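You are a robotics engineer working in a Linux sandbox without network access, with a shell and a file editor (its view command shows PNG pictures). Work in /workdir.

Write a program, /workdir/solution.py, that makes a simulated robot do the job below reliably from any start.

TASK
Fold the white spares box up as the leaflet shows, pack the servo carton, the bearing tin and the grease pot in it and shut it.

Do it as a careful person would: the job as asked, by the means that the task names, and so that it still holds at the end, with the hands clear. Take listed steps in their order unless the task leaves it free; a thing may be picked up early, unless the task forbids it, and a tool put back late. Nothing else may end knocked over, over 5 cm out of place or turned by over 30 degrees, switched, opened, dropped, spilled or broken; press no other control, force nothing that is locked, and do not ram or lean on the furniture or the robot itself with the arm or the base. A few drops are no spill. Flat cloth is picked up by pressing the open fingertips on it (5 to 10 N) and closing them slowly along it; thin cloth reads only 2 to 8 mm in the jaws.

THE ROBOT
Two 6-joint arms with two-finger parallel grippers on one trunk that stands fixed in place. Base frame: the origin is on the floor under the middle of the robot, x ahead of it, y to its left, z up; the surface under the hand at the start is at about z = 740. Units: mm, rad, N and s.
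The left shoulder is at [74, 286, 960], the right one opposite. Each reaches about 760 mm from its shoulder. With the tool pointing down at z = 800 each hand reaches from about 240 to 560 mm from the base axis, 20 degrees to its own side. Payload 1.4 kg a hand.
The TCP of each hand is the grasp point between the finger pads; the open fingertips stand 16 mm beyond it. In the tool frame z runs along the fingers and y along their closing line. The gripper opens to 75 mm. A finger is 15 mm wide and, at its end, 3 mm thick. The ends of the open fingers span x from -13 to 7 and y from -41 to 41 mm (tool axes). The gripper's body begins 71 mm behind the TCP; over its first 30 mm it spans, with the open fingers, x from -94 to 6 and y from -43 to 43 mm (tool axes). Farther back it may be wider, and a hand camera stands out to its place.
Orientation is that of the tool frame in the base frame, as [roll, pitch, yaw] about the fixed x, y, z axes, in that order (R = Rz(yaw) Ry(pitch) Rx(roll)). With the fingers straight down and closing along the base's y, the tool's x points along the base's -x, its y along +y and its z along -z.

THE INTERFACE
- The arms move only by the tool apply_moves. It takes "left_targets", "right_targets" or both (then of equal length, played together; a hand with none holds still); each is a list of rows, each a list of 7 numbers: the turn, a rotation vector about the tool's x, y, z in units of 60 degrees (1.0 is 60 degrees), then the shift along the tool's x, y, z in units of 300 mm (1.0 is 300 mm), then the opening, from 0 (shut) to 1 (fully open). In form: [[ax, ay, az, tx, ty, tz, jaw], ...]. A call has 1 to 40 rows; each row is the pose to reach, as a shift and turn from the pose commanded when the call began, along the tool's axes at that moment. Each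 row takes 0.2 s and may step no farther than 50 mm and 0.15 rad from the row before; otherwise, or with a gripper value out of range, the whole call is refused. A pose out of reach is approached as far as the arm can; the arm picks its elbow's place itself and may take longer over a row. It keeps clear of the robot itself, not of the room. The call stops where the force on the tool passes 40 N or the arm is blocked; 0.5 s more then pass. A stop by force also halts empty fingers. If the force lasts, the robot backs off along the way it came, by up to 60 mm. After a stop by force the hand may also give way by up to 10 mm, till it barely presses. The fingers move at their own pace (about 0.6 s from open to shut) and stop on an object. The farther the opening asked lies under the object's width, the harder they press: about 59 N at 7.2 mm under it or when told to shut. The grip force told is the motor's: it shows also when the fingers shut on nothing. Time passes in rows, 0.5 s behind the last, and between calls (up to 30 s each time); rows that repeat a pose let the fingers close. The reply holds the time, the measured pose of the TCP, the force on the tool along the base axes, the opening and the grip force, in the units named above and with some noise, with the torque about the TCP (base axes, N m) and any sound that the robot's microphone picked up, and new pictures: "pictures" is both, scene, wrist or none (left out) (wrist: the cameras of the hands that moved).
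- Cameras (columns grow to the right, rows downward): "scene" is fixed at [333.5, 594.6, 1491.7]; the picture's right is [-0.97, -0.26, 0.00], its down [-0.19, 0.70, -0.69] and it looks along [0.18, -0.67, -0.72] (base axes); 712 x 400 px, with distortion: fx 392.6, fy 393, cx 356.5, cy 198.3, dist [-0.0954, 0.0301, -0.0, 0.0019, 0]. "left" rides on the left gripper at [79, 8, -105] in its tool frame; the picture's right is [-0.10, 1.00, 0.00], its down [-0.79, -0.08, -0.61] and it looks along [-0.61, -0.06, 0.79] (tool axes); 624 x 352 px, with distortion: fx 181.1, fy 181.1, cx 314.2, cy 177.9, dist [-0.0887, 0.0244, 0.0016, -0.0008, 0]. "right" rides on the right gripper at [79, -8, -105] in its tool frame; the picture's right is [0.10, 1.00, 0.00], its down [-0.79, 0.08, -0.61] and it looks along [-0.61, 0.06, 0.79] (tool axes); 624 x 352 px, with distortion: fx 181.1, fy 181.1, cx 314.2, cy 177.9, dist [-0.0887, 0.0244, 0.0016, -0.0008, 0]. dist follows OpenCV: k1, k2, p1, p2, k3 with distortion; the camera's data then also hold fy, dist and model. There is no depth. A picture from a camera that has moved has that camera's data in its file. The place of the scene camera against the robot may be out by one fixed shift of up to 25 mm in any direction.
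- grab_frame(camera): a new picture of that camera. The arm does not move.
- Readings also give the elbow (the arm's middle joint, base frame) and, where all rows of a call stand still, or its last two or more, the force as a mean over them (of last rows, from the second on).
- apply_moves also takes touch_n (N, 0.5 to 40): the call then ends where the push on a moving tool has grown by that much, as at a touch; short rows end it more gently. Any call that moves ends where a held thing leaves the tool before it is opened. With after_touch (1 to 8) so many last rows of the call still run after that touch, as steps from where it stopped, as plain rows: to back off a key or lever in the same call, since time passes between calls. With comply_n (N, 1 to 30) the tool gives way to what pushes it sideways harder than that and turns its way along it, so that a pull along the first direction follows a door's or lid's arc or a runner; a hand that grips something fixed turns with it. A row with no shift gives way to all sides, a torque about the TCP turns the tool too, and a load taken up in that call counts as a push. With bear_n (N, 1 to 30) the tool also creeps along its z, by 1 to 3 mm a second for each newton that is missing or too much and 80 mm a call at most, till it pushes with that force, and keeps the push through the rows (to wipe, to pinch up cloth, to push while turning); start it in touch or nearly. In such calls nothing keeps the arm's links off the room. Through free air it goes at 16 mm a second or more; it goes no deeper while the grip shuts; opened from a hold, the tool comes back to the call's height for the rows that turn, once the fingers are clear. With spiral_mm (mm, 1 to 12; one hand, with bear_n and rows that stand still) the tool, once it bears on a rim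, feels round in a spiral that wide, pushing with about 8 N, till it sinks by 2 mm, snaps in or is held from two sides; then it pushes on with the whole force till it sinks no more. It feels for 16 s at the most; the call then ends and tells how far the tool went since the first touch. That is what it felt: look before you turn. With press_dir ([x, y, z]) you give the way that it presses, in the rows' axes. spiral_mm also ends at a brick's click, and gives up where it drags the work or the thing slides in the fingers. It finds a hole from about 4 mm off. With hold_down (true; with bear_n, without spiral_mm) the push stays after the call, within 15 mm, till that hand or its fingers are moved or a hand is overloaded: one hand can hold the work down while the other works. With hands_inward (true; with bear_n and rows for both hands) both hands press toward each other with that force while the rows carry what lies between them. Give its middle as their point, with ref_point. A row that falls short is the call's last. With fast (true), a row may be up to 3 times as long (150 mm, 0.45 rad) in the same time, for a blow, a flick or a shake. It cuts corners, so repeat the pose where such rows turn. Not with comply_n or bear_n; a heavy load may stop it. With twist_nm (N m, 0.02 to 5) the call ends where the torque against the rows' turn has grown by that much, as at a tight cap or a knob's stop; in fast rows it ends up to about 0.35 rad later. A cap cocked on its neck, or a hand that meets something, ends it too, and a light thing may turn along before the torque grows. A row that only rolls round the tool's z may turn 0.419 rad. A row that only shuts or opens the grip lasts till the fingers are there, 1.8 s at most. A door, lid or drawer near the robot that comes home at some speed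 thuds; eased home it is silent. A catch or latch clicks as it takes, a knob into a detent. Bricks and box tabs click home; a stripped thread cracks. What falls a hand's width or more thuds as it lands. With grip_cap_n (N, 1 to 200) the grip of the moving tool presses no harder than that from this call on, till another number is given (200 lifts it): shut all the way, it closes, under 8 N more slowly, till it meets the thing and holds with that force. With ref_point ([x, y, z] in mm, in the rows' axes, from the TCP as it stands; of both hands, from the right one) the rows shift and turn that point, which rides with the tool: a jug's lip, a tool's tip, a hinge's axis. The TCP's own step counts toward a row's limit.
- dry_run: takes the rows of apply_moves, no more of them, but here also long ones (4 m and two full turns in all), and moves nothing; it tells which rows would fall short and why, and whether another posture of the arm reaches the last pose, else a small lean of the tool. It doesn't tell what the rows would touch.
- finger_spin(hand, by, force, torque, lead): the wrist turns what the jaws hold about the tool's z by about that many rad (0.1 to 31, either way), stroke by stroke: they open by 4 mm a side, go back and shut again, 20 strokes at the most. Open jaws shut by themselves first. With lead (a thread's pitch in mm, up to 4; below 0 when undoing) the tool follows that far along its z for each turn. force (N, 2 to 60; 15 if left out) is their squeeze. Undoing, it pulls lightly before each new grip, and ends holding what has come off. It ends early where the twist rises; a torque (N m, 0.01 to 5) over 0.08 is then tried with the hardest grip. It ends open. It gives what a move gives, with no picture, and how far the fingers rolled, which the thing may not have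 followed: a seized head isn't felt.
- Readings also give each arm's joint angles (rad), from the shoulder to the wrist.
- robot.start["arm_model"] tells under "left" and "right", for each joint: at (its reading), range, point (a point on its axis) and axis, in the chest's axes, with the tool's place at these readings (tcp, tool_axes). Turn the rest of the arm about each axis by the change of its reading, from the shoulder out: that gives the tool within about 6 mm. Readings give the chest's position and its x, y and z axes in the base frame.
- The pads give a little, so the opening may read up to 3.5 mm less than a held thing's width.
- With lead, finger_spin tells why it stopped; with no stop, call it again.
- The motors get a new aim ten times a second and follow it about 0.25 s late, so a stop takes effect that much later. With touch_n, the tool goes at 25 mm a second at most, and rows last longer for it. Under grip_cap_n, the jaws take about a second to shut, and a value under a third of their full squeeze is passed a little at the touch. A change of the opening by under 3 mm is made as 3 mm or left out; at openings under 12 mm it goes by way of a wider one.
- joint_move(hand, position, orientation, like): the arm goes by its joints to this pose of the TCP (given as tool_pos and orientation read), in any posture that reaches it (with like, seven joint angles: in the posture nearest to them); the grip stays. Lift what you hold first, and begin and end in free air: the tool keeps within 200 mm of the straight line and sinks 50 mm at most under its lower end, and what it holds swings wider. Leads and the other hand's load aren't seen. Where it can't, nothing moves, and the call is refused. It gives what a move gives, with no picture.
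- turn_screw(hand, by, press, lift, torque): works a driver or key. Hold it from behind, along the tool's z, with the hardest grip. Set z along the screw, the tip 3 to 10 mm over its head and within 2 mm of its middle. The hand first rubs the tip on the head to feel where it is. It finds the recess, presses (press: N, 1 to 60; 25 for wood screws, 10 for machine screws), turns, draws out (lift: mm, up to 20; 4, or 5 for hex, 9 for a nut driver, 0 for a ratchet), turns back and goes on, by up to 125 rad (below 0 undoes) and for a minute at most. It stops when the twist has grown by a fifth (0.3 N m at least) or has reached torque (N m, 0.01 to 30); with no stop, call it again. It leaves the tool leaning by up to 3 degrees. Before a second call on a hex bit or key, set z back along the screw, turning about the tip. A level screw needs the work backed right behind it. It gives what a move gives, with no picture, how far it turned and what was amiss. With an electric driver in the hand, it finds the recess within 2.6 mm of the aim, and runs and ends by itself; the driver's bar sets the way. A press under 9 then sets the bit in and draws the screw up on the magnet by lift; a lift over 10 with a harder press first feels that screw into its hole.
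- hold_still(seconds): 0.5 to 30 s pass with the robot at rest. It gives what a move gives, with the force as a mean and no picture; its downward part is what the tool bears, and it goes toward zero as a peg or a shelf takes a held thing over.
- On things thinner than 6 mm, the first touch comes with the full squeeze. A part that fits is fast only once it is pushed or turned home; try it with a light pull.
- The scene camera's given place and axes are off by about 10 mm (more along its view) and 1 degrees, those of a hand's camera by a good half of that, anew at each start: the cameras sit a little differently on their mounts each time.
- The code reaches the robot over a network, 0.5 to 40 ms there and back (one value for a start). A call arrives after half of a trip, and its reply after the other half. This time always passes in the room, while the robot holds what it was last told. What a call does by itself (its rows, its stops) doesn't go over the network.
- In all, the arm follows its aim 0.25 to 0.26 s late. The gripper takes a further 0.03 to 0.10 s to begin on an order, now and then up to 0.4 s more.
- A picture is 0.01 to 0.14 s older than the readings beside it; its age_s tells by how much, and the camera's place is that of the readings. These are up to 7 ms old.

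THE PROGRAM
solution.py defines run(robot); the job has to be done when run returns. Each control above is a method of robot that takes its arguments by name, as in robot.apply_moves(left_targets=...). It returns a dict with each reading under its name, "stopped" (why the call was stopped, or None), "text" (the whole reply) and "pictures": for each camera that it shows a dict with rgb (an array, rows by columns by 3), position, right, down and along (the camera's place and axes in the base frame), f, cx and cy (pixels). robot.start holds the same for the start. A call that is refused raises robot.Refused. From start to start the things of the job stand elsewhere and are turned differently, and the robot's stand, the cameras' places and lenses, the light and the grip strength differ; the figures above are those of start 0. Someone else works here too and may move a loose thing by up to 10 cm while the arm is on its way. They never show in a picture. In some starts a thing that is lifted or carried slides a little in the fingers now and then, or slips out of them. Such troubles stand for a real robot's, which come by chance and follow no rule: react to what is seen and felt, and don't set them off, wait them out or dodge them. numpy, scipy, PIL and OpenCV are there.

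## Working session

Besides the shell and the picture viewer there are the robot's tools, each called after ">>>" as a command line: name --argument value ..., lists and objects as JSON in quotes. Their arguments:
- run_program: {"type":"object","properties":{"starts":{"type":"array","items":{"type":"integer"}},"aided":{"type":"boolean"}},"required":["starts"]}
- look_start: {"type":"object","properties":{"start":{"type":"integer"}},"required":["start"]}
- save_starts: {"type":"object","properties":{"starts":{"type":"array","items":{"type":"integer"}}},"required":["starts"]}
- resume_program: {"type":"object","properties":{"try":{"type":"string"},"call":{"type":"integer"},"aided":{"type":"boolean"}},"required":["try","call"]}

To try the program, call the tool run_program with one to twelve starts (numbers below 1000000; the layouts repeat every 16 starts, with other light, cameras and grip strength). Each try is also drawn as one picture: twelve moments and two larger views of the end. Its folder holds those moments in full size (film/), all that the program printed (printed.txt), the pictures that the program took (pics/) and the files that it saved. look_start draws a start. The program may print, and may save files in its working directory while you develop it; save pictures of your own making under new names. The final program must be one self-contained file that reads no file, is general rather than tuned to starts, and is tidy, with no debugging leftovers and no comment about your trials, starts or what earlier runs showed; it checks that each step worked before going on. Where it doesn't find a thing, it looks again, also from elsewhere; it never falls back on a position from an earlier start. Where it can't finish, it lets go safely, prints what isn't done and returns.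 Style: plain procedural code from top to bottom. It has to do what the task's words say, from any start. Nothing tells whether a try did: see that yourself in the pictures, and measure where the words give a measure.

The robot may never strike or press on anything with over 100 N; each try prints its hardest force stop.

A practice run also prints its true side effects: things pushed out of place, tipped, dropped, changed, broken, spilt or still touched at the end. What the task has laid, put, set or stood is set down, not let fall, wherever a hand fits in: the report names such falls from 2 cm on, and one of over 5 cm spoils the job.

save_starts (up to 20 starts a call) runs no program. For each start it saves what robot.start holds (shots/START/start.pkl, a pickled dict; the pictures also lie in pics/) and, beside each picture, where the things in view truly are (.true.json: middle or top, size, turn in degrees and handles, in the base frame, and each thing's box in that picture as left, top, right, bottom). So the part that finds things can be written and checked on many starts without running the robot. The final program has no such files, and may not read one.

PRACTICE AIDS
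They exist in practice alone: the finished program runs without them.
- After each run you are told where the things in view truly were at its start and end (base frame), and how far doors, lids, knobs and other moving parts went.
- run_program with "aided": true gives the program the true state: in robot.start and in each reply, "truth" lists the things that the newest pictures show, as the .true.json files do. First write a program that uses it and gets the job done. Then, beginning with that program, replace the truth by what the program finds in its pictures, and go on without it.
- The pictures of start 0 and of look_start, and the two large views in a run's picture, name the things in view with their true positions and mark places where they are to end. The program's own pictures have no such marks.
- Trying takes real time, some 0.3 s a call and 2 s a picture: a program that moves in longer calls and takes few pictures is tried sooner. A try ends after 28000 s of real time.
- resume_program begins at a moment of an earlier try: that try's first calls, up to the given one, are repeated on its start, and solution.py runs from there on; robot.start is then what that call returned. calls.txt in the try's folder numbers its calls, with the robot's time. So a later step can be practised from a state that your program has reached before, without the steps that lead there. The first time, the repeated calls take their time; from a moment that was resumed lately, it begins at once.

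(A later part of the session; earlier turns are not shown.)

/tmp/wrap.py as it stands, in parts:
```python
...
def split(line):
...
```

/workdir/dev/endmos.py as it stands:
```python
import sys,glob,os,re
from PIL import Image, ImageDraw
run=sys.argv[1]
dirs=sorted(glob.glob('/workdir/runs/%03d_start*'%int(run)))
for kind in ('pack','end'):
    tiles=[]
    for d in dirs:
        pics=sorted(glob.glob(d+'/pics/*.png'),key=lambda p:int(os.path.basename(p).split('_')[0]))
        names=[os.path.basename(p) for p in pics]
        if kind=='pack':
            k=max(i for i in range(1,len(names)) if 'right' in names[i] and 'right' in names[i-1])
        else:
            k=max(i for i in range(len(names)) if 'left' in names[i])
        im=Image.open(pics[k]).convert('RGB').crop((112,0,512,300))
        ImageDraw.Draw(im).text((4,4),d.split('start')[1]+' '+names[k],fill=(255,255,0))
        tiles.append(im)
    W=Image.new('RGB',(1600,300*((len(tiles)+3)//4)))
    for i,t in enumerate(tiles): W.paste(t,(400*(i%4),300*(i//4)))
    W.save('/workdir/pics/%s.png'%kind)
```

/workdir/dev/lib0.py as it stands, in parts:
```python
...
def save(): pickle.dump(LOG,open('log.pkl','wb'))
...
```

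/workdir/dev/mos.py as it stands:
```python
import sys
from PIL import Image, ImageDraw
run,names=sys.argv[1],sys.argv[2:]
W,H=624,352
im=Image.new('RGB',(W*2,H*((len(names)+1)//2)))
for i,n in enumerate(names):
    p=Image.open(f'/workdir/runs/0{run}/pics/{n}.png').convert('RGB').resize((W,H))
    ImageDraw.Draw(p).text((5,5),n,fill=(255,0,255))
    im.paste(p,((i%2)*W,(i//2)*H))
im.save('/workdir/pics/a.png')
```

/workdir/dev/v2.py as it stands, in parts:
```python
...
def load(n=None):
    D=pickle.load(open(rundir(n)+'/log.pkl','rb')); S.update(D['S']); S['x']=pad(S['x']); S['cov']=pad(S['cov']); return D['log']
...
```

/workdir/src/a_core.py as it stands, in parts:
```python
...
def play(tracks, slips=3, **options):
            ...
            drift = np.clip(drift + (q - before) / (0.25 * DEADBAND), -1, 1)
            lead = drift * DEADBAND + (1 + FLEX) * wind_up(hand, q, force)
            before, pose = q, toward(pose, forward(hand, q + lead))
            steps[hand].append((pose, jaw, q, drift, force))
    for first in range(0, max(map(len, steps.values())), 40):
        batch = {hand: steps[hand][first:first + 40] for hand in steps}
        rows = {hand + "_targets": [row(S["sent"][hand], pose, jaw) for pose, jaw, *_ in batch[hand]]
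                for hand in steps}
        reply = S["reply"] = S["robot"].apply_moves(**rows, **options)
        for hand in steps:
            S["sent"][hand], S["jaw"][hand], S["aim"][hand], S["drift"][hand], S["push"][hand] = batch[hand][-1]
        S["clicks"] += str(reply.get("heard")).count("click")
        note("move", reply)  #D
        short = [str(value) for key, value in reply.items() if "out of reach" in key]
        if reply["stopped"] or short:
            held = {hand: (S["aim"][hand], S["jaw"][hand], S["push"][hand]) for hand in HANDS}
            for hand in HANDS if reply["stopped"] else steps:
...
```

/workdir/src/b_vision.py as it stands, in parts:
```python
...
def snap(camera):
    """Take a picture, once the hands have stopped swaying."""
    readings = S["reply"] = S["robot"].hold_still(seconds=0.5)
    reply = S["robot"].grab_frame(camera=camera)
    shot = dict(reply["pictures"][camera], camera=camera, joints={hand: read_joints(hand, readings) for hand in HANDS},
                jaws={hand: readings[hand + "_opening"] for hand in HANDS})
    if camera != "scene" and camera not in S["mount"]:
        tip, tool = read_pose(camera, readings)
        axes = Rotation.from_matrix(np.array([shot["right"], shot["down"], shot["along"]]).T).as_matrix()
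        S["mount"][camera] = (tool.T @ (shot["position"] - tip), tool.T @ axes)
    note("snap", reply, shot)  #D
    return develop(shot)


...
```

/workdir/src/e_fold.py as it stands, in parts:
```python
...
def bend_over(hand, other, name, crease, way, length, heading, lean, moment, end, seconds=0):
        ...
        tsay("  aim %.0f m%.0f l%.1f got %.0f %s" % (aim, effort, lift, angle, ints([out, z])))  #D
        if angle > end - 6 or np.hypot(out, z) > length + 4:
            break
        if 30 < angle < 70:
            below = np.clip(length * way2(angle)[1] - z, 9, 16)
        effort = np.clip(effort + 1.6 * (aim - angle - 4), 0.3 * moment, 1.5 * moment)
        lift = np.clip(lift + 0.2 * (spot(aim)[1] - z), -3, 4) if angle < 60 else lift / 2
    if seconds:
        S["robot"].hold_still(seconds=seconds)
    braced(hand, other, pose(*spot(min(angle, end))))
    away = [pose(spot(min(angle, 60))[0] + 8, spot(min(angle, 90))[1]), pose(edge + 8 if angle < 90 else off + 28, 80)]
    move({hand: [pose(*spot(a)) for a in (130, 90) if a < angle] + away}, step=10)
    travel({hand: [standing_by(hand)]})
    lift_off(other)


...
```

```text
truly, at the start (base frame, mm): white spares box middle [468.0, 12.0, 741.0], turned -21.0 degrees; servo carton middle [484.0, -246.0, 750.0], turned -7.0 degrees; white spares box inside top [468.0, 13.0, 743.0], turned -21.0 degrees; bearing tin middle [387.0, -313.0, 749.0], turned 52.0 degrees; grease pot middle [383.0, -173.0, 750.0], turned -117.0 degrees; white spares box left side middle [358.0, 53.0, 741.0], turned to 0.0 degrees (shut 90.0, open 0.0); white spares box left front ear middle [323.0, -41.0, 741.0], turned to -0.0 degrees (shut 90.0, open 0.0); white spares box left back ear middle [393.0, 146.0, 741.0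], turned to 0.0 degrees (shut 90.0, open 0.0); white spares box front wall middle [433.0, -82.0, 741.0], turned to -0.0 degrees (shut 90.0, open 0.0); white spares box wall top middle [423.0, -109.0, 741.0], turned to -0.0 degrees (shut 90.0, open 0.0); white spares box inner wall middle [413.0, -135.0, 741.0], turned to -0.0 degrees (shut 90.0, open 0.0); white spares box back wall middle [503.0, 105.0, 741.0], turned to -0.0 degrees (shut 90.0, open 0.0); white spares box left lid wing middle [438.0, 234.0, 741.0], turned to 0.0 degrees (shut 90.0, open 0.0); white spares box lid middle [536.0, 194.0, 741.0], turned to 0.0 degrees (shut 90.0, open 0.0); white spares box right side middle [578.0, -29.0, 741.0], turned to 0.0 degrees (shut 90.0, open 0.0); white spares box right front ear middle [542.0, -123.0, 741.0], turned to -0.0 degrees (shut 90.0, open 0.0)
truly, at the end (base frame, mm): white spares box middle [452.0, -16.0, 741.0], turned -93.0 degrees; white spares box right side middle [446.0, -108.0, 767.0], turned to 90.0 degrees (shut 90.0, open 0.0); white spares box left side middle [457.0, 75.0, 767.0], turned to 90.0 degrees (shut 90.0, open 0.0); white spares box left front ear middle [384.0, 50.0, 767.0], turned to 89.6 degrees (shut 90.0, open 0.0); white spares box left lid wing middle [459.0, 71.0, 769.0], turned to 88.0 degrees (shut 90.0, open 0.0); white spares box wall top middle [381.0, -12.0, 793.0], turned to 81.3 degrees (shut 90.0, open 0.0); white spares box front wall middle [377.0, -12.0, 767.0], turned to 89.5 degrees (shut 90.0, open 0.0); white spares box inner wall middle [384.0, -13.0, 768.0], turned to 97.8 degrees (shut 90.0, open 0.0); white spares box lid middle [456.0, -17.0, 789.0], turned to 92.4 degrees (shut 90.0, open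 0.0); white spares box back wall middle [525.0, -21.0, 767.0], turned to 90.7 degrees (shut 90.0, open 0.0)
truly, parts that move: white spares box left side turns from 90 (shut) to 0 (open) degrees: 0 at the start, 0 to 135.4 on the way, 90 at the end; white spares box left front ear turns from 90 (shut) to 0 (open) degrees: -0 at the start, -2.1 to 142.6 on the way, 89.6 at the end; white spares box left back ear turns from 90 (shut) to 0 (open) degrees: 0 at the start, -2 to 172 on the way, 98.8 at the end; white spares box front wall turns from 90 (shut) to 0 (open) degrees: -0 at the start, -0.2 to 90.6 on the way, 89.5 at the end; white spares box wall top turns from 90 (shut) to 0 (open) degrees: -0 at the start, -0.1 to 96.2 on the way, 81.3 at the end; white spares box inner wall turns from 90 (shut) to 0 (open) degrees: -0 at the start, -0.1 to 108.3 on the way, 97.8 at the end; white spares box back wall turns from 90 (shut) to 0 (open) degrees: -0 at the start, -0.2 to 90.8 on the way, 90.7 at the end; white spares box left lid wing turns from 90 (shut) to 0 (open) degrees: 0 at the start, -1.5 to 91.6 on the way, 88 at the end
While trying to move the grease pot aside: the fingers did not get the grease pot
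The box is folded, packed and shut.

start 231: the program ran to its end; ended at 1061 s after 656 calls; force stops 0; side effects: none; picture: runs/081_start231/film.png
truly, at the start (base frame, mm): white spares box middle [290.0, 185.0, 741.0], turned -12.0 degrees; servo carton middle [476.0, -71.0, 750.0], turned 76.0 degrees; white spares box inside top [291.0, 187.0, 743.0], turned -12.0 degrees; bearing tin middle [482.0, -259.0, 749.0], turned 123.0 degrees; grease pot middle [361.0, -94.0, 750.0], turned -64.0 degrees; white spares box front wall middle [269.0, 88.0, 741.0], turned to -0.0 degrees (shut 90.0, open 0.0); white spares box wall top middle [263.0, 59.0, 741.0], turned to -0.0 degrees (shut 90.0, open 0.0); white spares box right side middle [405.0, 160.0, 741.0], turned to 0.0 degrees (shut 90.0, open 0.0); white spares box right front ear middle [384.0, 63.0, 741.0], turned to -0.0 degrees (shut 90.0, open 0.0); white spares box inner wall middle [257.0, 32.0, 741.0], turned to -0.0 degrees (shut 90.0, open 0.0); white spares box back wall middle [311.0, 283.0, 741.0], turned to -0.0 degrees (shut 90.0, open 0.0); white spares box left side middle [176.0, 210.0, 741.0], turned to -0.0 degrees (shut 90.0, open 0.0); white spares box left front ear middle [155.0, 112.0, 741.0], turned to -0.0 degrees (shut 90.0, open 0.0); white spares box right back ear middle [425.0, 258.0, 741.0], turned to 0.0 degrees (shut 90.0, open 0.0); white spares box left back ear middle [197.0, 307.0, 741.0], turned to 0.0 degrees (shut 90.0, open 0.0); white spares box lid middle [331.0, 375.0, 741.0], turned to 0.0 degrees (shut 90.0, open 0.0)
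truly, at the end (base frame, mm): white spares box middle [450.0, -1.0, 741.0], turned -91.0 degrees; white spares box right side middle [449.0, -93.0, 767.0], turned to 89.8 degrees (shut 90.0, open 0.0); white spares box left side middle [451.0, 90.0, 767.0], turned to 89.8 degrees (shut 90.0, open 0.0); white spares box wall top middle [379.0, -1.0, 793.0], turned to 82.0 degrees (shut 90.0, open 0.0); white spares box front wall middle [376.0, -1.0, 767.0], turned to 89.5 degrees (shut 90.0, open 0.0); white spares box inner wall middle [383.0, -1.0, 768.0], turned to 97.1 degrees (shut 90.0, open 0.0); white spares box lid middle [455.0, -1.0, 789.0], turned to 92.7 degrees (shut 90.0, open 0.0); white spares box back wall middle [524.0, -2.0, 767.0], turned to 90.6 degrees (shut 90.0, open 0.0); taped cardboard box middle [760.0, -320.0, 800.0], turned -94.0 degrees
truly, parts that move: white spares box front wall turns from 90 (shut) to 0 (open) degrees: -0 at the start, -0.2 to 91.2 on the way, 89.5 at the end; white spares box wall top turns from 90 (shut) to 0 (open) degrees: -0 at the start, -0.1 to 97.2 on the way, 82 at the end; white spares box right side turns from 90 (shut) to 0 (open) degrees: 0 at the start, 0 to 138.7 on the way, 89.8 at the end; white spares box right front ear turns from 90 (shut) to 0 (open) degrees: -0 at the start, -8.5 to 146.1 on the way, 89.6 at the end; white spares box inner wall turns from 90 (shut) to 0 (open) degrees: -0 at the start, -0 to 107.9 on the way, 97.1 at the end; white spares box back wall turns from 90 (shut) to 0 (open) degrees: -0 at the start, -0.2 to 90.6 on the way, 90.6 at the end; white spares box left side turns from 90 (shut) to 0 (open) degrees: -0 at the start, -0 to 137.4 on the way, 89.8 at the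 end; white spares box left front ear turns from 90 (shut) to 0 (open) degrees: -0 at the start, -5.8 to 148 on the way, 89.6 at the end
The box is folded, packed and shut.

start 259: the program ran to its end; ended at 1276 s after 775 calls; force stops 0; side effects: none; picture: runs/081_start259/film.png
truly, at the start (base frame, mm): white spares box middle [337.0, 188.0, 741.0], turned -174.0 degrees; servo carton middle [273.0, -190.0, 750.0], turned -175.0 degrees; white spares box inside top [337.0, 186.0, 743.0], turned -174.0 degrees; bearing tin middle [467.0, -204.0, 749.0], turned 70.0 degrees; grease pot middle [190.0, -85.0, 750.0], turned 11.0 degrees; white spares box back wall middle [348.0, 89.0, 741.0], turned to -0.0 degrees (shut 90.0, open 0.0); white spares box right side middle [220.0, 175.0, 741.0], turned to 0.0 degrees (shut 90.0, open 0.0); white spares box right back ear middle [231.0, 76.0, 741.0], turned to 0.0 degrees (shut 90.0, open 0.0); white spares box front wall middle [325.0, 287.0, 741.0], turned to -0.0 degrees (shut 90.0, open 0.0); white spares box left side middle [453.0, 201.0, 741.0], turned to 0.0 degrees (shut 90.0, open 0.0); white spares box lid flap middle [369.0, -94.0, 741.0], turned to 0.0 degrees (shut 90.0, open 0.0); white spares box right front ear middle [209.0, 274.0, 741.0], turned to -0.0 degrees (shut 90.0, open 0.0); white spares box lid middle [358.0, -5.0, 741.0], turned to 0.0 degrees (shut 90.0, open 0.0); white spares box left back ear middle [464.0, 103.0, 741.0], turned to 0.0 degrees (shut 90.0, open 0.0); white spares box wall top middle [322.0, 316.0, 741.0], turned to -0.0 degrees (shut 90.0, open 0.0); white spares box right lid wing middle [253.0, -20.0, 741.0], turned to 0.0 degrees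 (shut 90.0, open 0.0)
truly, at the end (base frame, mm): white spares box left side middle [436.0, 103.0, 767.0], turned to 89.7 degrees (shut 90.0, open 0.0); white spares box right side middle [436.0, -80.0, 767.0], turned to 89.7 degrees (shut 90.0, open 0.0); white spares box wall top middle [365.0, 11.0, 793.0], turned to 84.2 degrees (shut 90.0, open 0.0); white spares box front wall middle [362.0, 11.0, 767.0], turned to 89.5 degrees (shut 90.0, open 0.0); white spares box inner wall middle [369.0, 11.0, 768.0], turned to 95.0 degrees (shut 90.0, open 0.0); white spares box lid middle [441.0, 11.0, 789.0], turned to 92.5 degrees (shut 90.0, open 0.0); leaflet middle [628.0, 114.0, 873.0], turned -90.0 degrees; taped cardboard box middle [710.0, -320.0, 800.0], turned -94.0 degrees; white spares box back wall middle [510.0, 11.0, 767.0], turned to 90.6 degrees (shut 90.0, open 0.0)
truly, parts that move: white spares box back wall turns from 90 (shut) to 0 (open) degrees: -0 at the start, -0.1 to 90.6 on the way, 90.6 at the end; white spares box right side turns from 90 (shut) to 0 (open) degrees: 0 at the start, 0 to 141.1 on the way, 89.7 at the end; white spares box right back ear turns from 90 (shut) to 0 (open) degrees: 0 at the start, -13.5 to 172 on the way, 93.4 at the end; white spares box front wall turns from 90 (shut) to 0 (open) degrees: -0 at the start, -0.5 to 91.1 on the way, 89.5 at the end; white spares box left side turns from 90 (shut) to 0 (open) degrees: 0 at the start, 0 to 139.1 on the way, 89.7 at the end; white spares box lid flap turns from 90 (shut) to 0 (open) degrees: 0 at the start, 0 to 168.5 on the way, 100.1 at the end; white spares box right front ear turns from 90 (shut) to 0 (open) degrees: -0 at the start, -13.5 to 147.8 on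 the way, 89.6 at the end; white spares box lid turns from 90 (shut) to 0 (open) degrees: 0 at the start, -0.4 to 92.5 on the way, 92.5 at the end
The box is folded, packed and shut.
```

```bash
cd /workdir; python3 dev/endmos.py 81; grep -l leaflet shots/3/*.true.json shots/3/pics/*.true.json 2>/dev/null | head; python3 - <<'E'
import json,glob
for s in (3,19,15,11):
  for f in glob.glob('/workdir/shots/%d/**/*.true.json'%s,recursive=True):
    d=json.load(open(f))
    items=d if isinstance(d,list) else d.get('things',d)
    for t in (items if isinstance(items,list) else items.values()):
        if isinstance(t,dict) and ('leaflet' in str(t.get('name')) or 'taped' in str(t.get('name'))): print(s,f.split('/')[-1],t)
E
```

```text
(no output)
```

View /workdir/pics/pack.png

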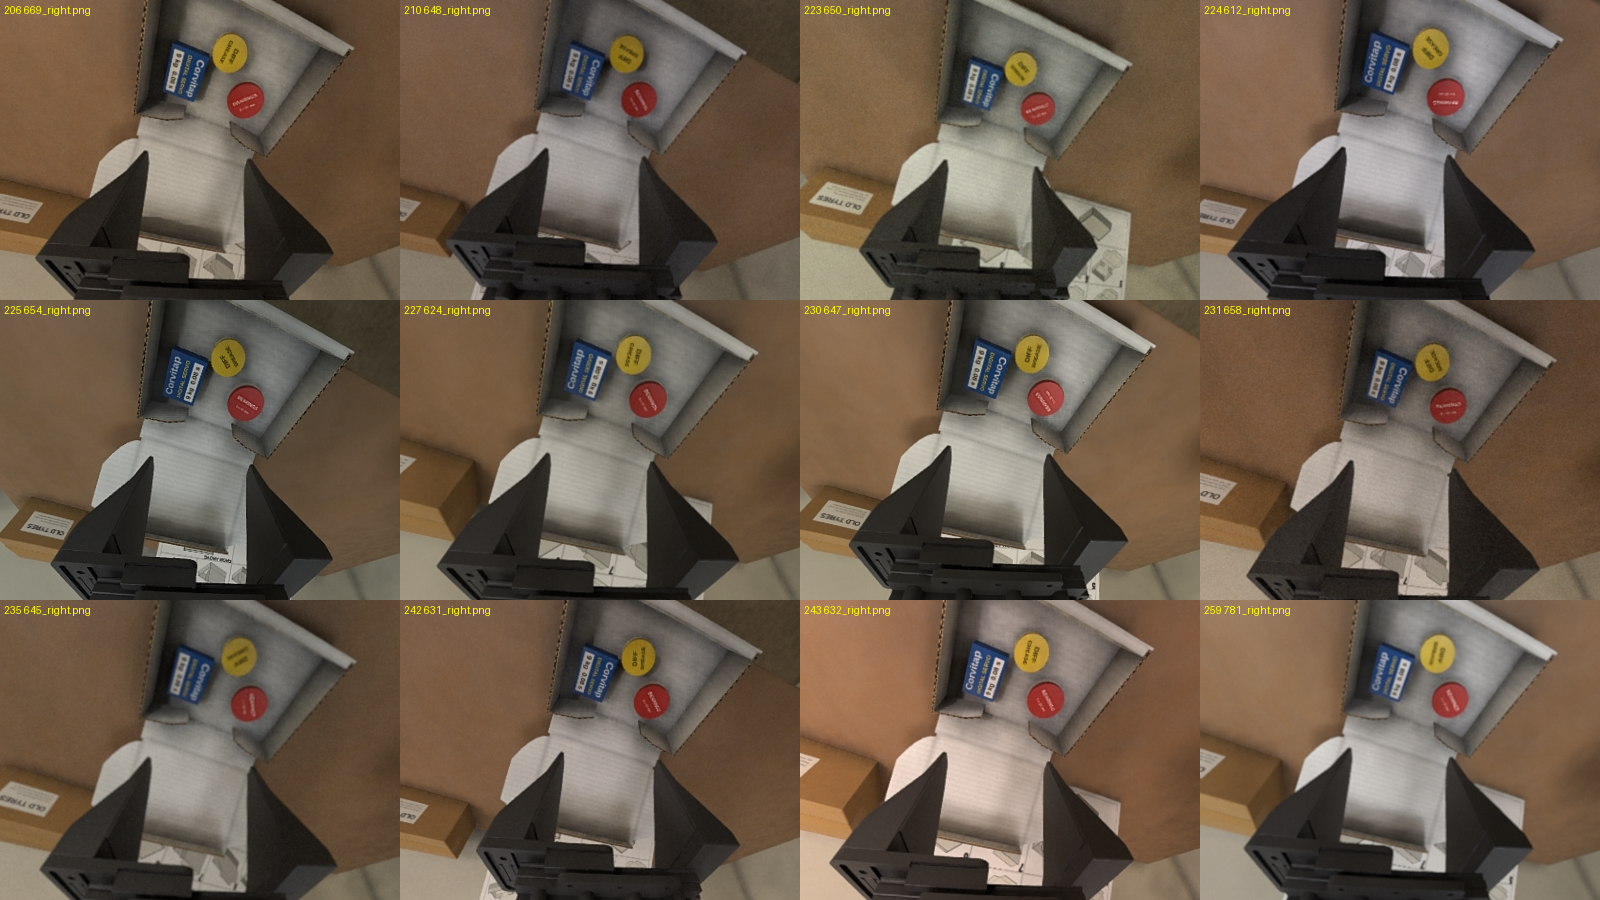

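View /workdir/pics/end.png

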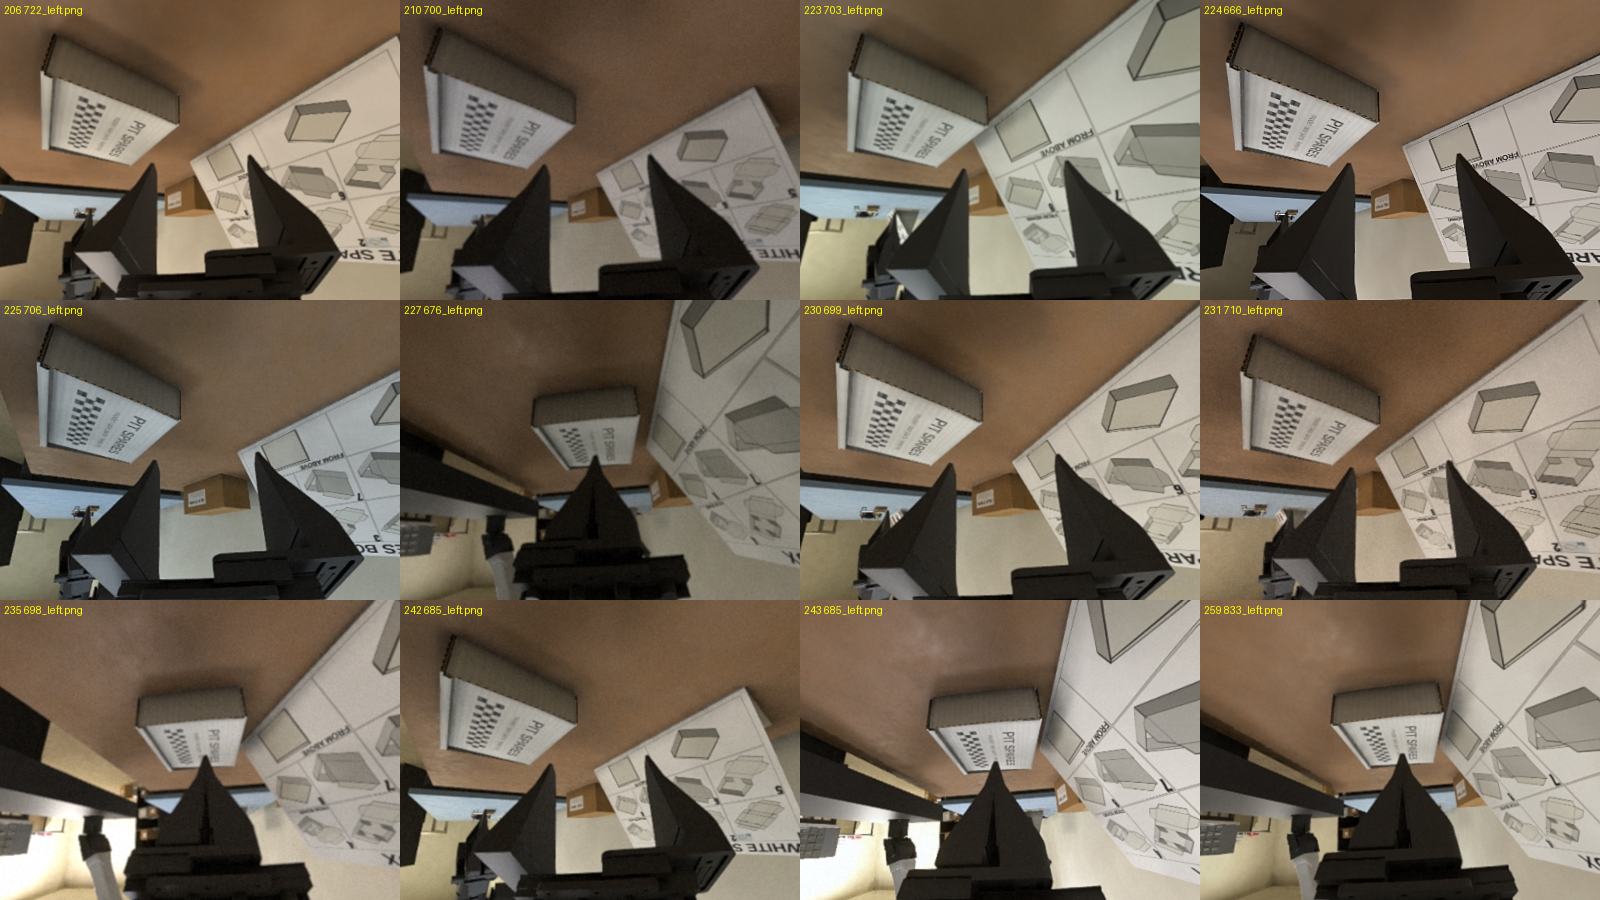

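View /workdir/runs/081_start227/film.png

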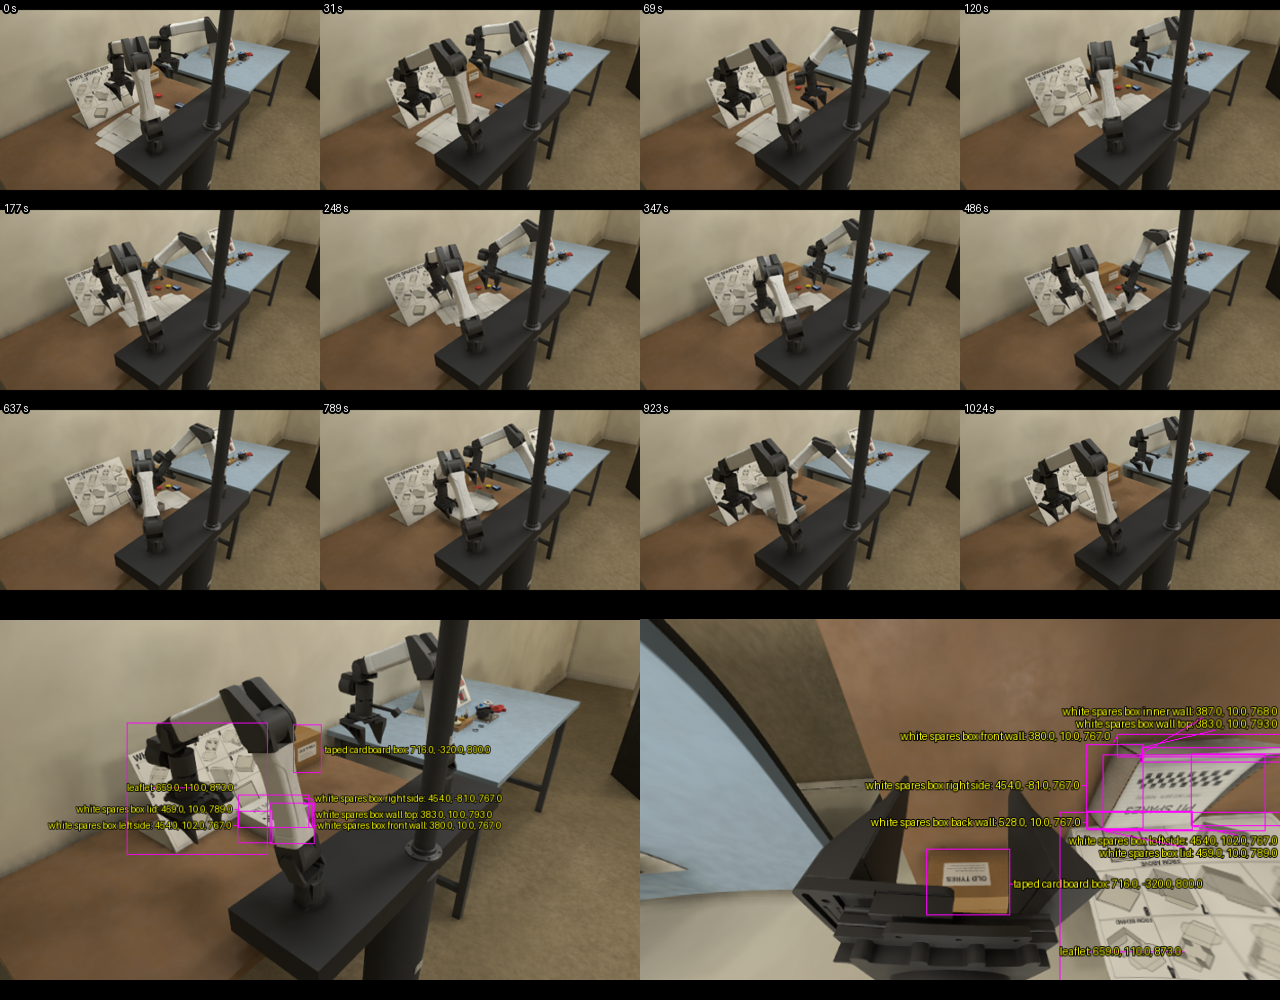

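```bash
cd /workdir && cat src/z_dbg.py | head -60; ls runs | grep -E "start(3|19|35|51|67|83|99|115|131|147|163|179)$"; ls runs/076_start147 | head; sed -n 1,119p src/d_ready.py
```

```text
# ---- development only
import pickle, copy, time
np.set_printoptions(suppress=True)
LOG=[]; OUT=[]; SEEN={}; CK={}; TRUE={}; THINGS={}
FIX=False
def ints(v): return ','.join('%d'%round(float(a)) for a in v)
def note(kind,reply,shot=None,x=None):
    e={'kind':kind,'tag':S.get('tag'),'x':(S['x'] if x is None else x).copy(),'aim':dict(S['aim']),'stage':S.get('stage')}
    if reply is not None:
        e['reply']={k:v for k,v in reply.items() if k not in('pictures','text')}
        for t in reply.get('truth',[]):
            THINGS[t['name']]=t
            if 'now' in t and t['name'][17:] in NAMES: TRUE[NAMES[t['name'][17:]]]=t['now']
        for k,v in reply.items():
            if (k in('heard','stopped') or 'out of reach' in k) and v: say('!!',k[:12],str(v)[:90])
    if kind=='snap': e['shot']={k:v for k,v in shot.items() if k not in('smooth','level','robot')}; e['cov']=S['cov'].copy()
    LOG.append(e)
def say(*a):
    OUT.append(' '.join(str(np.round(v,1)) if isinstance(v,(np.ndarray,float)) else str(v) for v in a))
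def dump():
    pickle.dump({'ck':CK,'log':LOG,'S':{k:v for k,v in S.items() if k not in('robot','reply')}},open('log.pkl','wb'))
    open('out.txt','w').write('\n'.join(OUT)+'\n')
NAMES={'left side':'side-','right side':'side+','left front ear':'front ear-','right front ear':'front ear+','left back ear':'back ear-','right back ear':'back ear+','front wall':'front','wall top':'top','inner wall':'inner','back wall':'back','lid':'lid','lid flap':'flap','left lid wing':'wing-','right lid wing':'wing+'}
def short(k): return k.replace(' ear','E').replace('front','F').replace('back','B').replace('side','S').replace('wing','W').replace('inner','I').replace('top','T')
def tsay(label):
    b=THINGS.get('white spares box'); now={k:round(v) for k,v in TRUE.items()}
    if b: now['box']='%d,%d,%d,%d'%(b['centre'][0],b['centre'][1],b['yaw'],b['tilt'])
    ch={k:v for k,v in now.items() if (v!=SEEN.get(k) if k=='box' else abs(v-SEEN.get(k,0))>1)}; SEEN.update(ch)
    say(label,'|',' '.join('%s=%s'%(short(k),v) for k,v in sorted(ch.items())))
def tplace(t):
    p=vec(*t['centre'][:2],np.radians(t['yaw']))
    if 'gauge' not in S: return p
    a,b=S['gauge']; d=wrap(b[2]-a[2]); return vec(*(b[:2]+rot(UP*d)[:2,:2]@(p-a)[:2]),p[2]+d)
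def gauge():
    if 'white spares box' in THINGS:
        S.pop('gauge',None); S['gauge']=(tplace(THINGS['white spares box']),S['x'][PLACE].copy()); say('gauge',ints(way_to(S['gauge'][1],S['gauge'][0])*(1,1,57.3)),'at',ints(S['gauge'][1]*(1,1,57.3)))
def spotted(name,found):
    if name in THINGS:
        d=found[0]-tplace(THINGS[name]); say('  seen',name,ints(found[0][:2]),'err',ints(d[:2]),'%d'%((np.degrees(d[2])+90)%180-90) if 'cart' in name else '','e%.1f'%found[1])
def judge(found):
    x=found[0]; note('fit',None,x=x); o='OBS t%d %d/%d'%(S['reply'].get('clock',0),found[2],found[3])
    if 'white spares box' in THINGS:
        e=way_to(x[PLACE],tplace(THINGS['white spares box'])); bad={k:np.degrees(x[FOLD+CREASES.index(k)])-v for k,v in TRUE.items()}
        o+=' err '+ints(e*(1,1,57.3))+' '+' '.join('%s%+d'%(short(k),v) for k,v in bad.items() if abs(v)>3.5)
        wrong=[k for k,v in bad.items() if abs(v)>(22 if k in('top','inner') else 12)]
        if wrong or np.hypot(*e[:2])>12:
            o+=' VIS!'
            if FIX:
                for k,v in TRUE.items(): x[FOLD+CREASES.index(k)]=np.radians(v)
                if np.hypot(*e[:2])>12: x[PLACE]-=e
                found=(x,found[1],1000,1000)
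    tsay(o); return found
def mishap(t):
    import traceback; tsay('TROUBLE %s %s'%(str(t)[:110],[(f.name,f.lineno) for f in traceback.extract_tb(t.__traceback__)][1:3]))
    if True:
        for h in HANDS: snap(h)
    if globals().get('ONCE'): raise KeyboardInterrupt
class Counted:
050_start3
051_start3
054_start3
056_start3
057_start3
058_start3
059_start3
060_start3
061_start3
062_start3
063_start3
064_start3
066_start3
067_start19
070_start35
071_start51
072_start3
073_start67
074_start115
074_start67
074_start83
074_start99
075_start115
075_start67
075_start83
075_start99
076_start131
076_start147
076_start67
076_start99
077_start131
077_start163
077_start179
calls.txt
film
film.png
log.pkl
out.txt
pics
printed.txt
solution.py


# --------------------------------------------------------------- getting ready

def measure(shot):
    """Learn a camera's and its arm's errors from a picture of the flat blank."""
    fresh = shot["camera"] not in S["white"]
    for searching in (True,) if fresh else (False, True):
        prior, cov = belief()
        start = prior.copy()
        if searching:
            start[PLACE] = find_box(shot, range(-44, 45, 4) if S["white"] else range(-180, 180, 4))
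        if searching and (not fresh or np.abs(start - prior)[PLACE].max() > 55):
            prior[PLACE] = start[PLACE]
            cov[PLACE, PLACE] += np.square([60, 60, 0.3])
        x, cov, matches, points = refine([shot], start, prior, cov, (24, 16, 10, 6, 4, 3, 3))
        note("fit", None, x=x); say("  measure", shot["camera"][0], searching, matches, points, ints(x[PLACE] * (1, 1, 57.3)))  #D
        if matches > max(60, 0.55 * points):
            S["x"], S["cov"] = x, cov
            if fresh:
                learn_white(shot)
            return True
    return False


def find_blank():
    """Find the flat blank, if need be with the hands aside or by their cameras, and plan where to work on it."""
    for camera in ("scene", "scene", *HANDS):
        if camera in HANDS:
            travel({camera: [over(camera, 350, 130 * SIDE[camera], 260)]})
        shot = snap(camera)
        if measure(shot):
            break
        park(*HANDS)
    else:
        raise Trouble("the flat box was not found")
    S["mirror"] = 1 if np.cos(S["x"][BOX + 5]) > 0 else -1
    S["hands"], S["stage"] = HANDS[::S["mirror"]], "body"
    nearest, farthest = blank_points(S["x"][PLACE])[:, 0].min(), free_depth(shot)
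    depth = np.clip(nearest + 100, 385, 400)
    S["blank place"] = table_place(min(depth, farthest - 178), 30, 20)
    skew = np.interp(farthest, (505, 535), (14, 20))
    S["body place"] = table_place(min(396, farthest - 99 - 2.2 * skew), 30, skew)
    S["lid place"] = table_place(min(depth, farthest - 140), -60, 0)
    S["shut place"] = table_place(min(depth - 18, farthest - 140), 0, -90)
    S["tuck depth"] = np.clip(farthest - 92, 414, 440)
    say("plan", ints(vec(nearest, farthest)), [ints(S[k + " place"] * (1, 1, 57.3)) for k in ("blank", "body", "lid", "shut")])  #D


def blank_points(place):
    """Points all over the flat blank, lying at a place."""
    points = np.vstack([EDGE_PLACE, corners((-45, 0, 45), range(-140, 260, 40), (0,))])
    return (points @ rot(UP * place[2]).T)[:, :2] + place[:2]


def hover(aside, height):
    """Hold both hands over the blank, so far to either side of its middle."""
    x, y = blank_points(S["x"][PLACE]).mean(0)
    travel({hand: [over(hand, max(x, 350), y + aside * SIDE[hand], height)] for hand in HANDS})


def learn_mounts():
    """Look past the open fingers till two pictures with different backgrounds agree on where their tips are."""
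    seen = {hand: [] for hand in HANDS}
    for aside, height in ((190, 170), (150, 160), (225, 180), (170, 110), (210, 100), (150, 85), (245, 120)):
        hover(aside, height)
        for shot in [snap(hand) for hand in seen]:
            hand, tips = shot["camera"], find_fingertips(shot)
            if tips is not None:
                same = [other for other in seen[hand] if np.abs(other - tips).max() < 1]
                seen[hand].append(tips)
                if same:
                    fit_mount(shot, (tips + same[0]) / 2)
                    say("  mount", hand, len(seen[hand]), ints(S["x"][ARM[hand] + 12:ARM[hand] + 15]))  #D
                    del seen[hand]
        if not seen:
            return
    raise Trouble("the hand cameras do not show the fingertips")


def meet_blank():
    """Let both hand cameras find the blank."""
    for height in (160, 210, 260):
        hover(150, height)
        if all([measure(shot) for shot in [snap(hand) for hand in HANDS]]):
            return
    raise Trouble("the hand cameras do not find the flat box")


def survey(views):
    """Look at the flat blank from some sides, to learn where the hands truly are."""
    for hand, other in (HANDS, HANDS[::-1]):
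        park(other)
        for x, y, z, turn, lean in views:
            side, (box_x, box_y) = SIDE[hand], S["x"][PLACE[:2]]
            travel({hand: [over(hand, max(box_x, 350) + x, box_y + y * side, z, turn * side, (0, lean * side))]})
            measure(snap(hand))


def drag_blank(goal):
    """Slide the blank to a place with a fingertip of each hand on it."""
    start, change, spots = S["x"][PLACE], way_to(goal), {}
    for hand, y in zip(S["hands"], (200, -155) if front_edge()[1] < 7 else (235, 0)):
        middle = at(0, y, 0, 0, frame=plan_frame(start + change / 2))[0]
        spots[hand] = (np.clip(400 - middle[0], -55, 55) if y else -10, y)

    def pose(hand, share, z, force=0.0, pull=0.0):
        point, ahead = (at(*spots[hand], z, 0, frame=plan_frame(start + f * change))[0] for f in (share, share + 0.01))
        return (*over(hand, *point[:2], z, jaw=0)[:3], pull * unit(ahead - point) - force * UP)

    travel({hand: [pose(hand, 0, 110)] for hand in HANDS})
    move({hand: [pose(hand, 0, CARD - 2), pose(hand, 0, CARD - 2, 6)] for hand in HANDS}, rest=1)
    low = {hand: hand_pose(hand)[0][2] - TABLE for hand in HANDS}
    move({hand: [pose(hand, f, low[hand], 6, 3.5) for f in (0.03, 0.25, 0.5, 0.75, 1.05)] for hand in HANDS},
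         step=14, rest=1)
    lift_off(*HANDS, height=110)
    S["x"][PLACE] = start + change
    loosen_box(12, 4)
```

```bash
cd /workdir && python3 - <<'E'
from PIL import Image, ImageDraw
import glob
fs=sorted(glob.glob('runs/081_start227/film/*.png'))
im=Image.open(fs[0]); print(im.size)
W=Image.new('RGB',(1600,900))
for i,f in enumerate(fs):
    im=Image.open(f).convert('RGB'); w,h=im.size
    t=im.crop((int(w*.17),int(h*.25),int(w*.17)+w*200//640,int(h*.25)+h*150//360)).resize((400,300),Image.BICUBIC)
    d=ImageDraw.Draw(t); d.text((4,4),f.split('/')[-1],fill=(255,255,0))
    for x in range(0,400,50): d.line((x,290,x,300),fill=(255,0,0))
    W.paste(t,(400*(i%4),300*(i//4)))
W.save('pics/a.png')
E
```

```text
(640, 400)
```

View /workdir/pics/a.png

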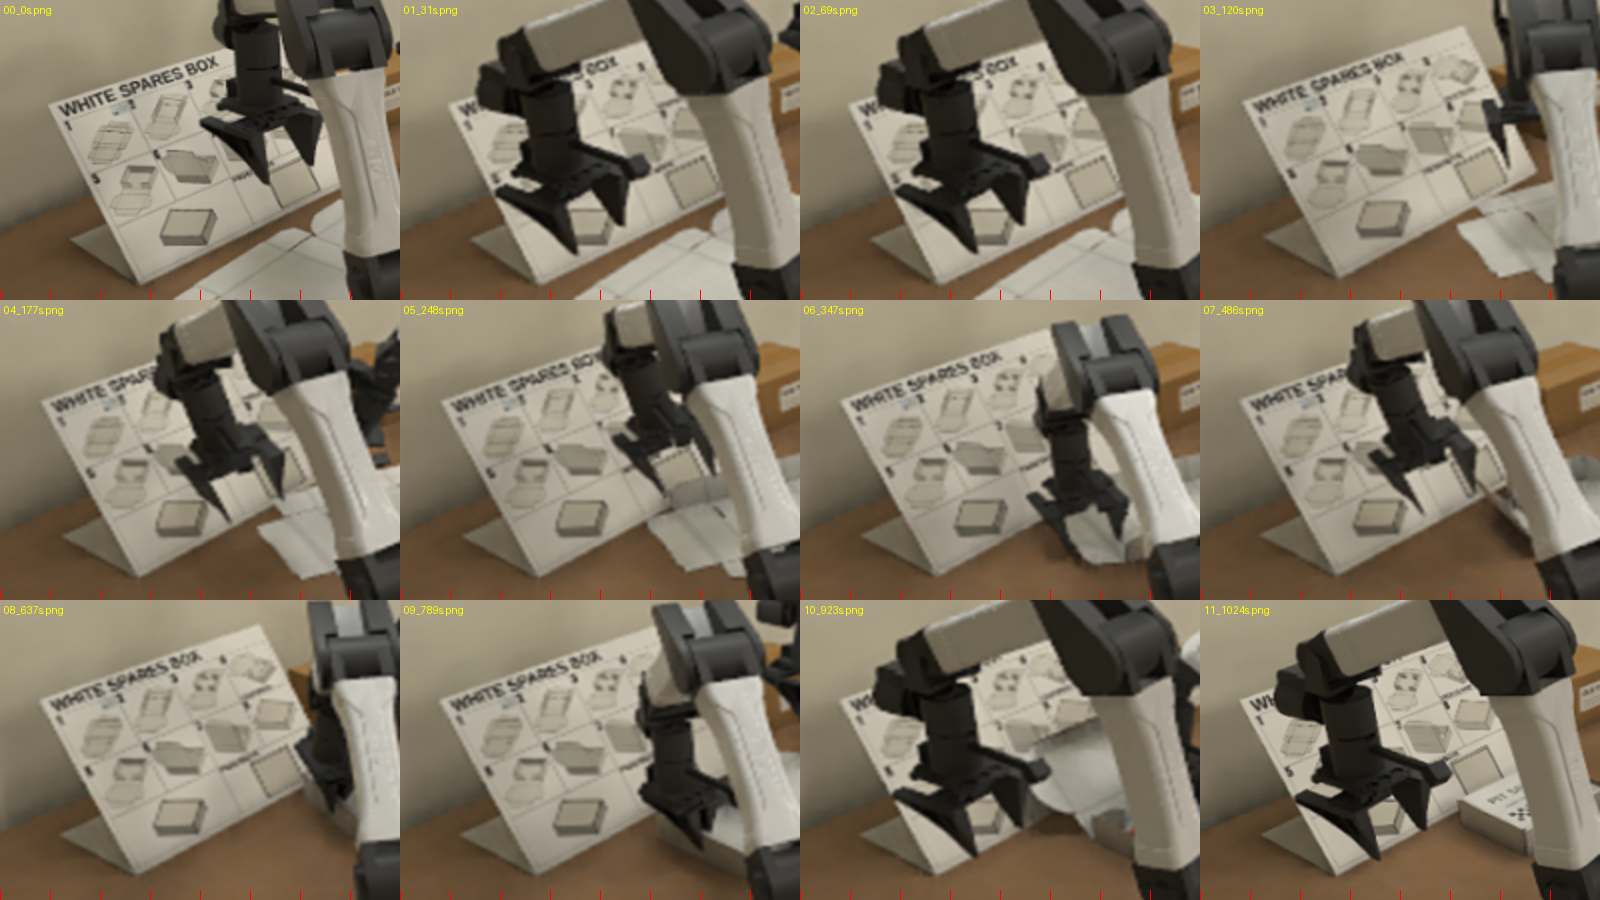

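```bash
cd /workdir && python3 - <<'E'
import pickle
for r in ('076_start131','076_start147','076_start67','076_start99','077_start163','077_start179','075_start83','075_start115'):
    L=pickle.load(open('runs/%s/log.pkl'%r,'rb'))['log']; last=None; out=[]
    for i,e in enumerate(L):
        for t in e.get('reply',{}).get('truth',[]):
            if t['name']=='leaflet':
                p=(round(t['centre'][0]),round(t['centre'][1]),round(t['yaw']))
                if last is None or max(abs(a-b) for a,b in zip(p,last))>1: out.append('%s@%d(%s)'%(p,e['reply'].get('clock',0),e['tag'])); last=p
    print(r,' '.join(out))
E
grep -h "^plan" runs/07[5-7]_start{131,147,67,99,163,179,83,115}/out.txt 2>/dev/null; awk '$2>60 && $2<135' runs/081_start227/calls.txt | tr '\n' ';' | sed 's/apply_moves/m/g; s/hold_still/h/g; s/grab_frame/G/g'; ls runs/081_start227/pics | grep png | head -32 | tr '\n' ' '
```

```text
076_start131 (618, 115, -91)@82(clear)
076_start147 (618, 115, -91)@103(drag) (621, 115, -91)@270(slide the box back) (627, 116, -91)@323(fold up side wall -1) (632, 115, -91)@942(turn the box)
076_start67 (618, 115, -91)@0(find) (621, 115, -91)@916(turn the box)
076_start99 (618, 115, -91)@101(drag)
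077_start163 (618, 115, -91)@9(find)
077_start179 (618, 115, -91)@0(find)
075_start83 (618, 115, -91)@109(drag) (623, 116, -91)@251(slide the box back) (629, 114, -91)@495(fold in the ears -1)
075_start115 (618, 115, -91)@0(find) (622, 115, -90)@120(drag) (625, 115, -90)@192(fold up side wall 1) (631, 116, -90)@275(slide the box back)
plan 183,516 ['338,-30,160', '381,-30,164', '376,60,180', '367,0,270']
plan 172,504 ['326,-30,160', '374,-30,166', '364,60,180', '364,0,270']
plan 183,516 ['338,-30,160', '381,-30,164', '376,60,180', '367,0,270']
plan 183,516 ['338,-30,160', '381,-30,164', '376,60,180', '367,0,270']
plan 164,496 ['318,-30,160', '366,-30,166', '356,60,180', '356,0,270']
plan 164,496 ['318,-30,160', '366,-30,166', '356,60,180', '356,0,270']
plan 159,496 ['318,-30,160', '366,-30,166', '356,60,180', '356,0,270']
plan 159,496 ['318,-30,160', '366,-30,166', '356,60,180', '356,0,270']
plan 186,504 ['326,-30,160', '374,-30,166', '364,60,180', '364,0,270']
plan 175,504 ['326,-30,160', '374,-30,166', '364,60,180', '364,0,270']
plan 182,516 ['338,-30,160', '381,-30,164', '376,60,180', '367,0,270']
plan 193,528 ['350,-30,160', '388,-30,161', '385,60,180', '367,0,270']
48 61.7 s m;49 62.8 s m;50 64.2 s m;51 68.5 s m;52 69.6 s h;53 69.6 s G;54 72.5 s m;55 74.2 s m;56 80.8 s m;57 82.0 s m;58 83.4 s m;59 85.2 s m;60 86.2 s h;61 86.3 s G;62 88.5 s m;63 89.5 s h;64 89.5 s G;65 90.6 s h;66 90.6 s G;67 91.8 s m;68 94.9 s m;69 101.1 s m;70 102.9 s m;71 104.2 s m;72 105.3 s h;73 105.3 s G;74 106.3 s h;75 106.4 s G;76 107.8 s m;77 110.8 s m;78 112.9 s m;79 114.7 s m;80 115.9 s m;81 116.9 s h;82 116.9 s G;83 118.0 s h;84 118.0 s G;85 119.5 s m;86 120.7 s m;87 121.7 s h;88 121.8 s G;89 124.0 s m;90 125.0 s h;91 125.1 s G;92 128.9 s m;93 130.0 s h;94 130.0 s G;95 134.7 s m;000_left.png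 000_right.png 000_scene.png 004_scene.png 007_left.png 009_right.png 013_left.png 015_right.png 018_left.png 021_right.png 026_left.png 031_right.png 036_right.png 039_right.png 043_right.png 054_right.png 064_right.png 075_right.png 078_left.png 080_right.png 089_left.png 091_right.png 100_left.png 102_right.png 107_left.png 110_left.png 114_left.png 117_left.png 122_right.png 125_right.png 129_right.png 132_right.png 
```

```bash
cd /workdir && python3 dev/mos.py 81_start227 004_scene 007_left 078_left 080_right 089_left 091_right 100_left 102_right; grep -n "def free_depth" -A 32 src/b_vision.py
```

```text
387:def free_depth(shot):
388-    """How far from the robot the leaflet's foot stands: the nearest large white thing beyond the box."""
389-    card = (whiteness(shot) > 0.3).astype(np.uint8)
390-    i, j = np.searchsorted(TABLE_XS, S["x"][BOX]), np.searchsorted(TABLE_YS, S["x"][BOX + 1])
391-    card[i - 90:i + 91, j - 90:j + 91] &= 1 - cv2.dilate(footprint(S["x"][PLACE]), np.ones((7, 7)))
392-    card[(TABLE_XS < S["x"][BOX] + 100)[:, None] | (np.abs(TABLE_YS - 100) > 250)] = 0
393-    stats = cv2.connectedComponentsWithStats(card)[2][1:]
394-    return TABLE_XS[stats[stats[:, cv2.CC_STAT_AREA] > 400, cv2.CC_STAT_TOP].min(initial=len(TABLE_XS) - 1)]
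395-
396-
397-def learn_white(shot):
398-    """Take a camera's colour cast from the flat blank."""
399-    origin, axes = box_frame()
400-    points = origin + corners(range(-70, 71, 20), range(-160, 250, 20), (CARD,)) @ axes.T
401-    pixels = project(shot, camera_pose(shot, S["x"]), points)[None]
402-    colours = sample(shot["smooth"], pixels)[sample(1 - shot["robot"], pixels, cv2.BORDER_CONSTANT) > 0]
403-    S["white"][shot["camera"]] = np.median(colours, 0) / 200
404-
405-
406-def part_colour(shot, name):
407-    """Where a picture has the colour of a part."""
408-    red, green, blue = np.moveaxis(np.log(shot["smooth"] / S["white"][shot["camera"]] + 12), -1, 0)
409-    if name == "bearing tin":
410-        return (red - green > 0.55) & (red - green > 2 * (green - blue))
411-    if name == "grease pot":
412-        return (green - blue > 0.6) & (green - blue > 2.5 * (red - green))
413-    return (blue - red > 0.17) & (blue - green > 0.04)
414-
415-
416-def part_corners(name, place):
417-    length, width, low, high = PARTS[name]
418-    if length > width:
419-        shape = corners((-length / 2, length / 2), (-width / 2, width / 2), (low, high))
```

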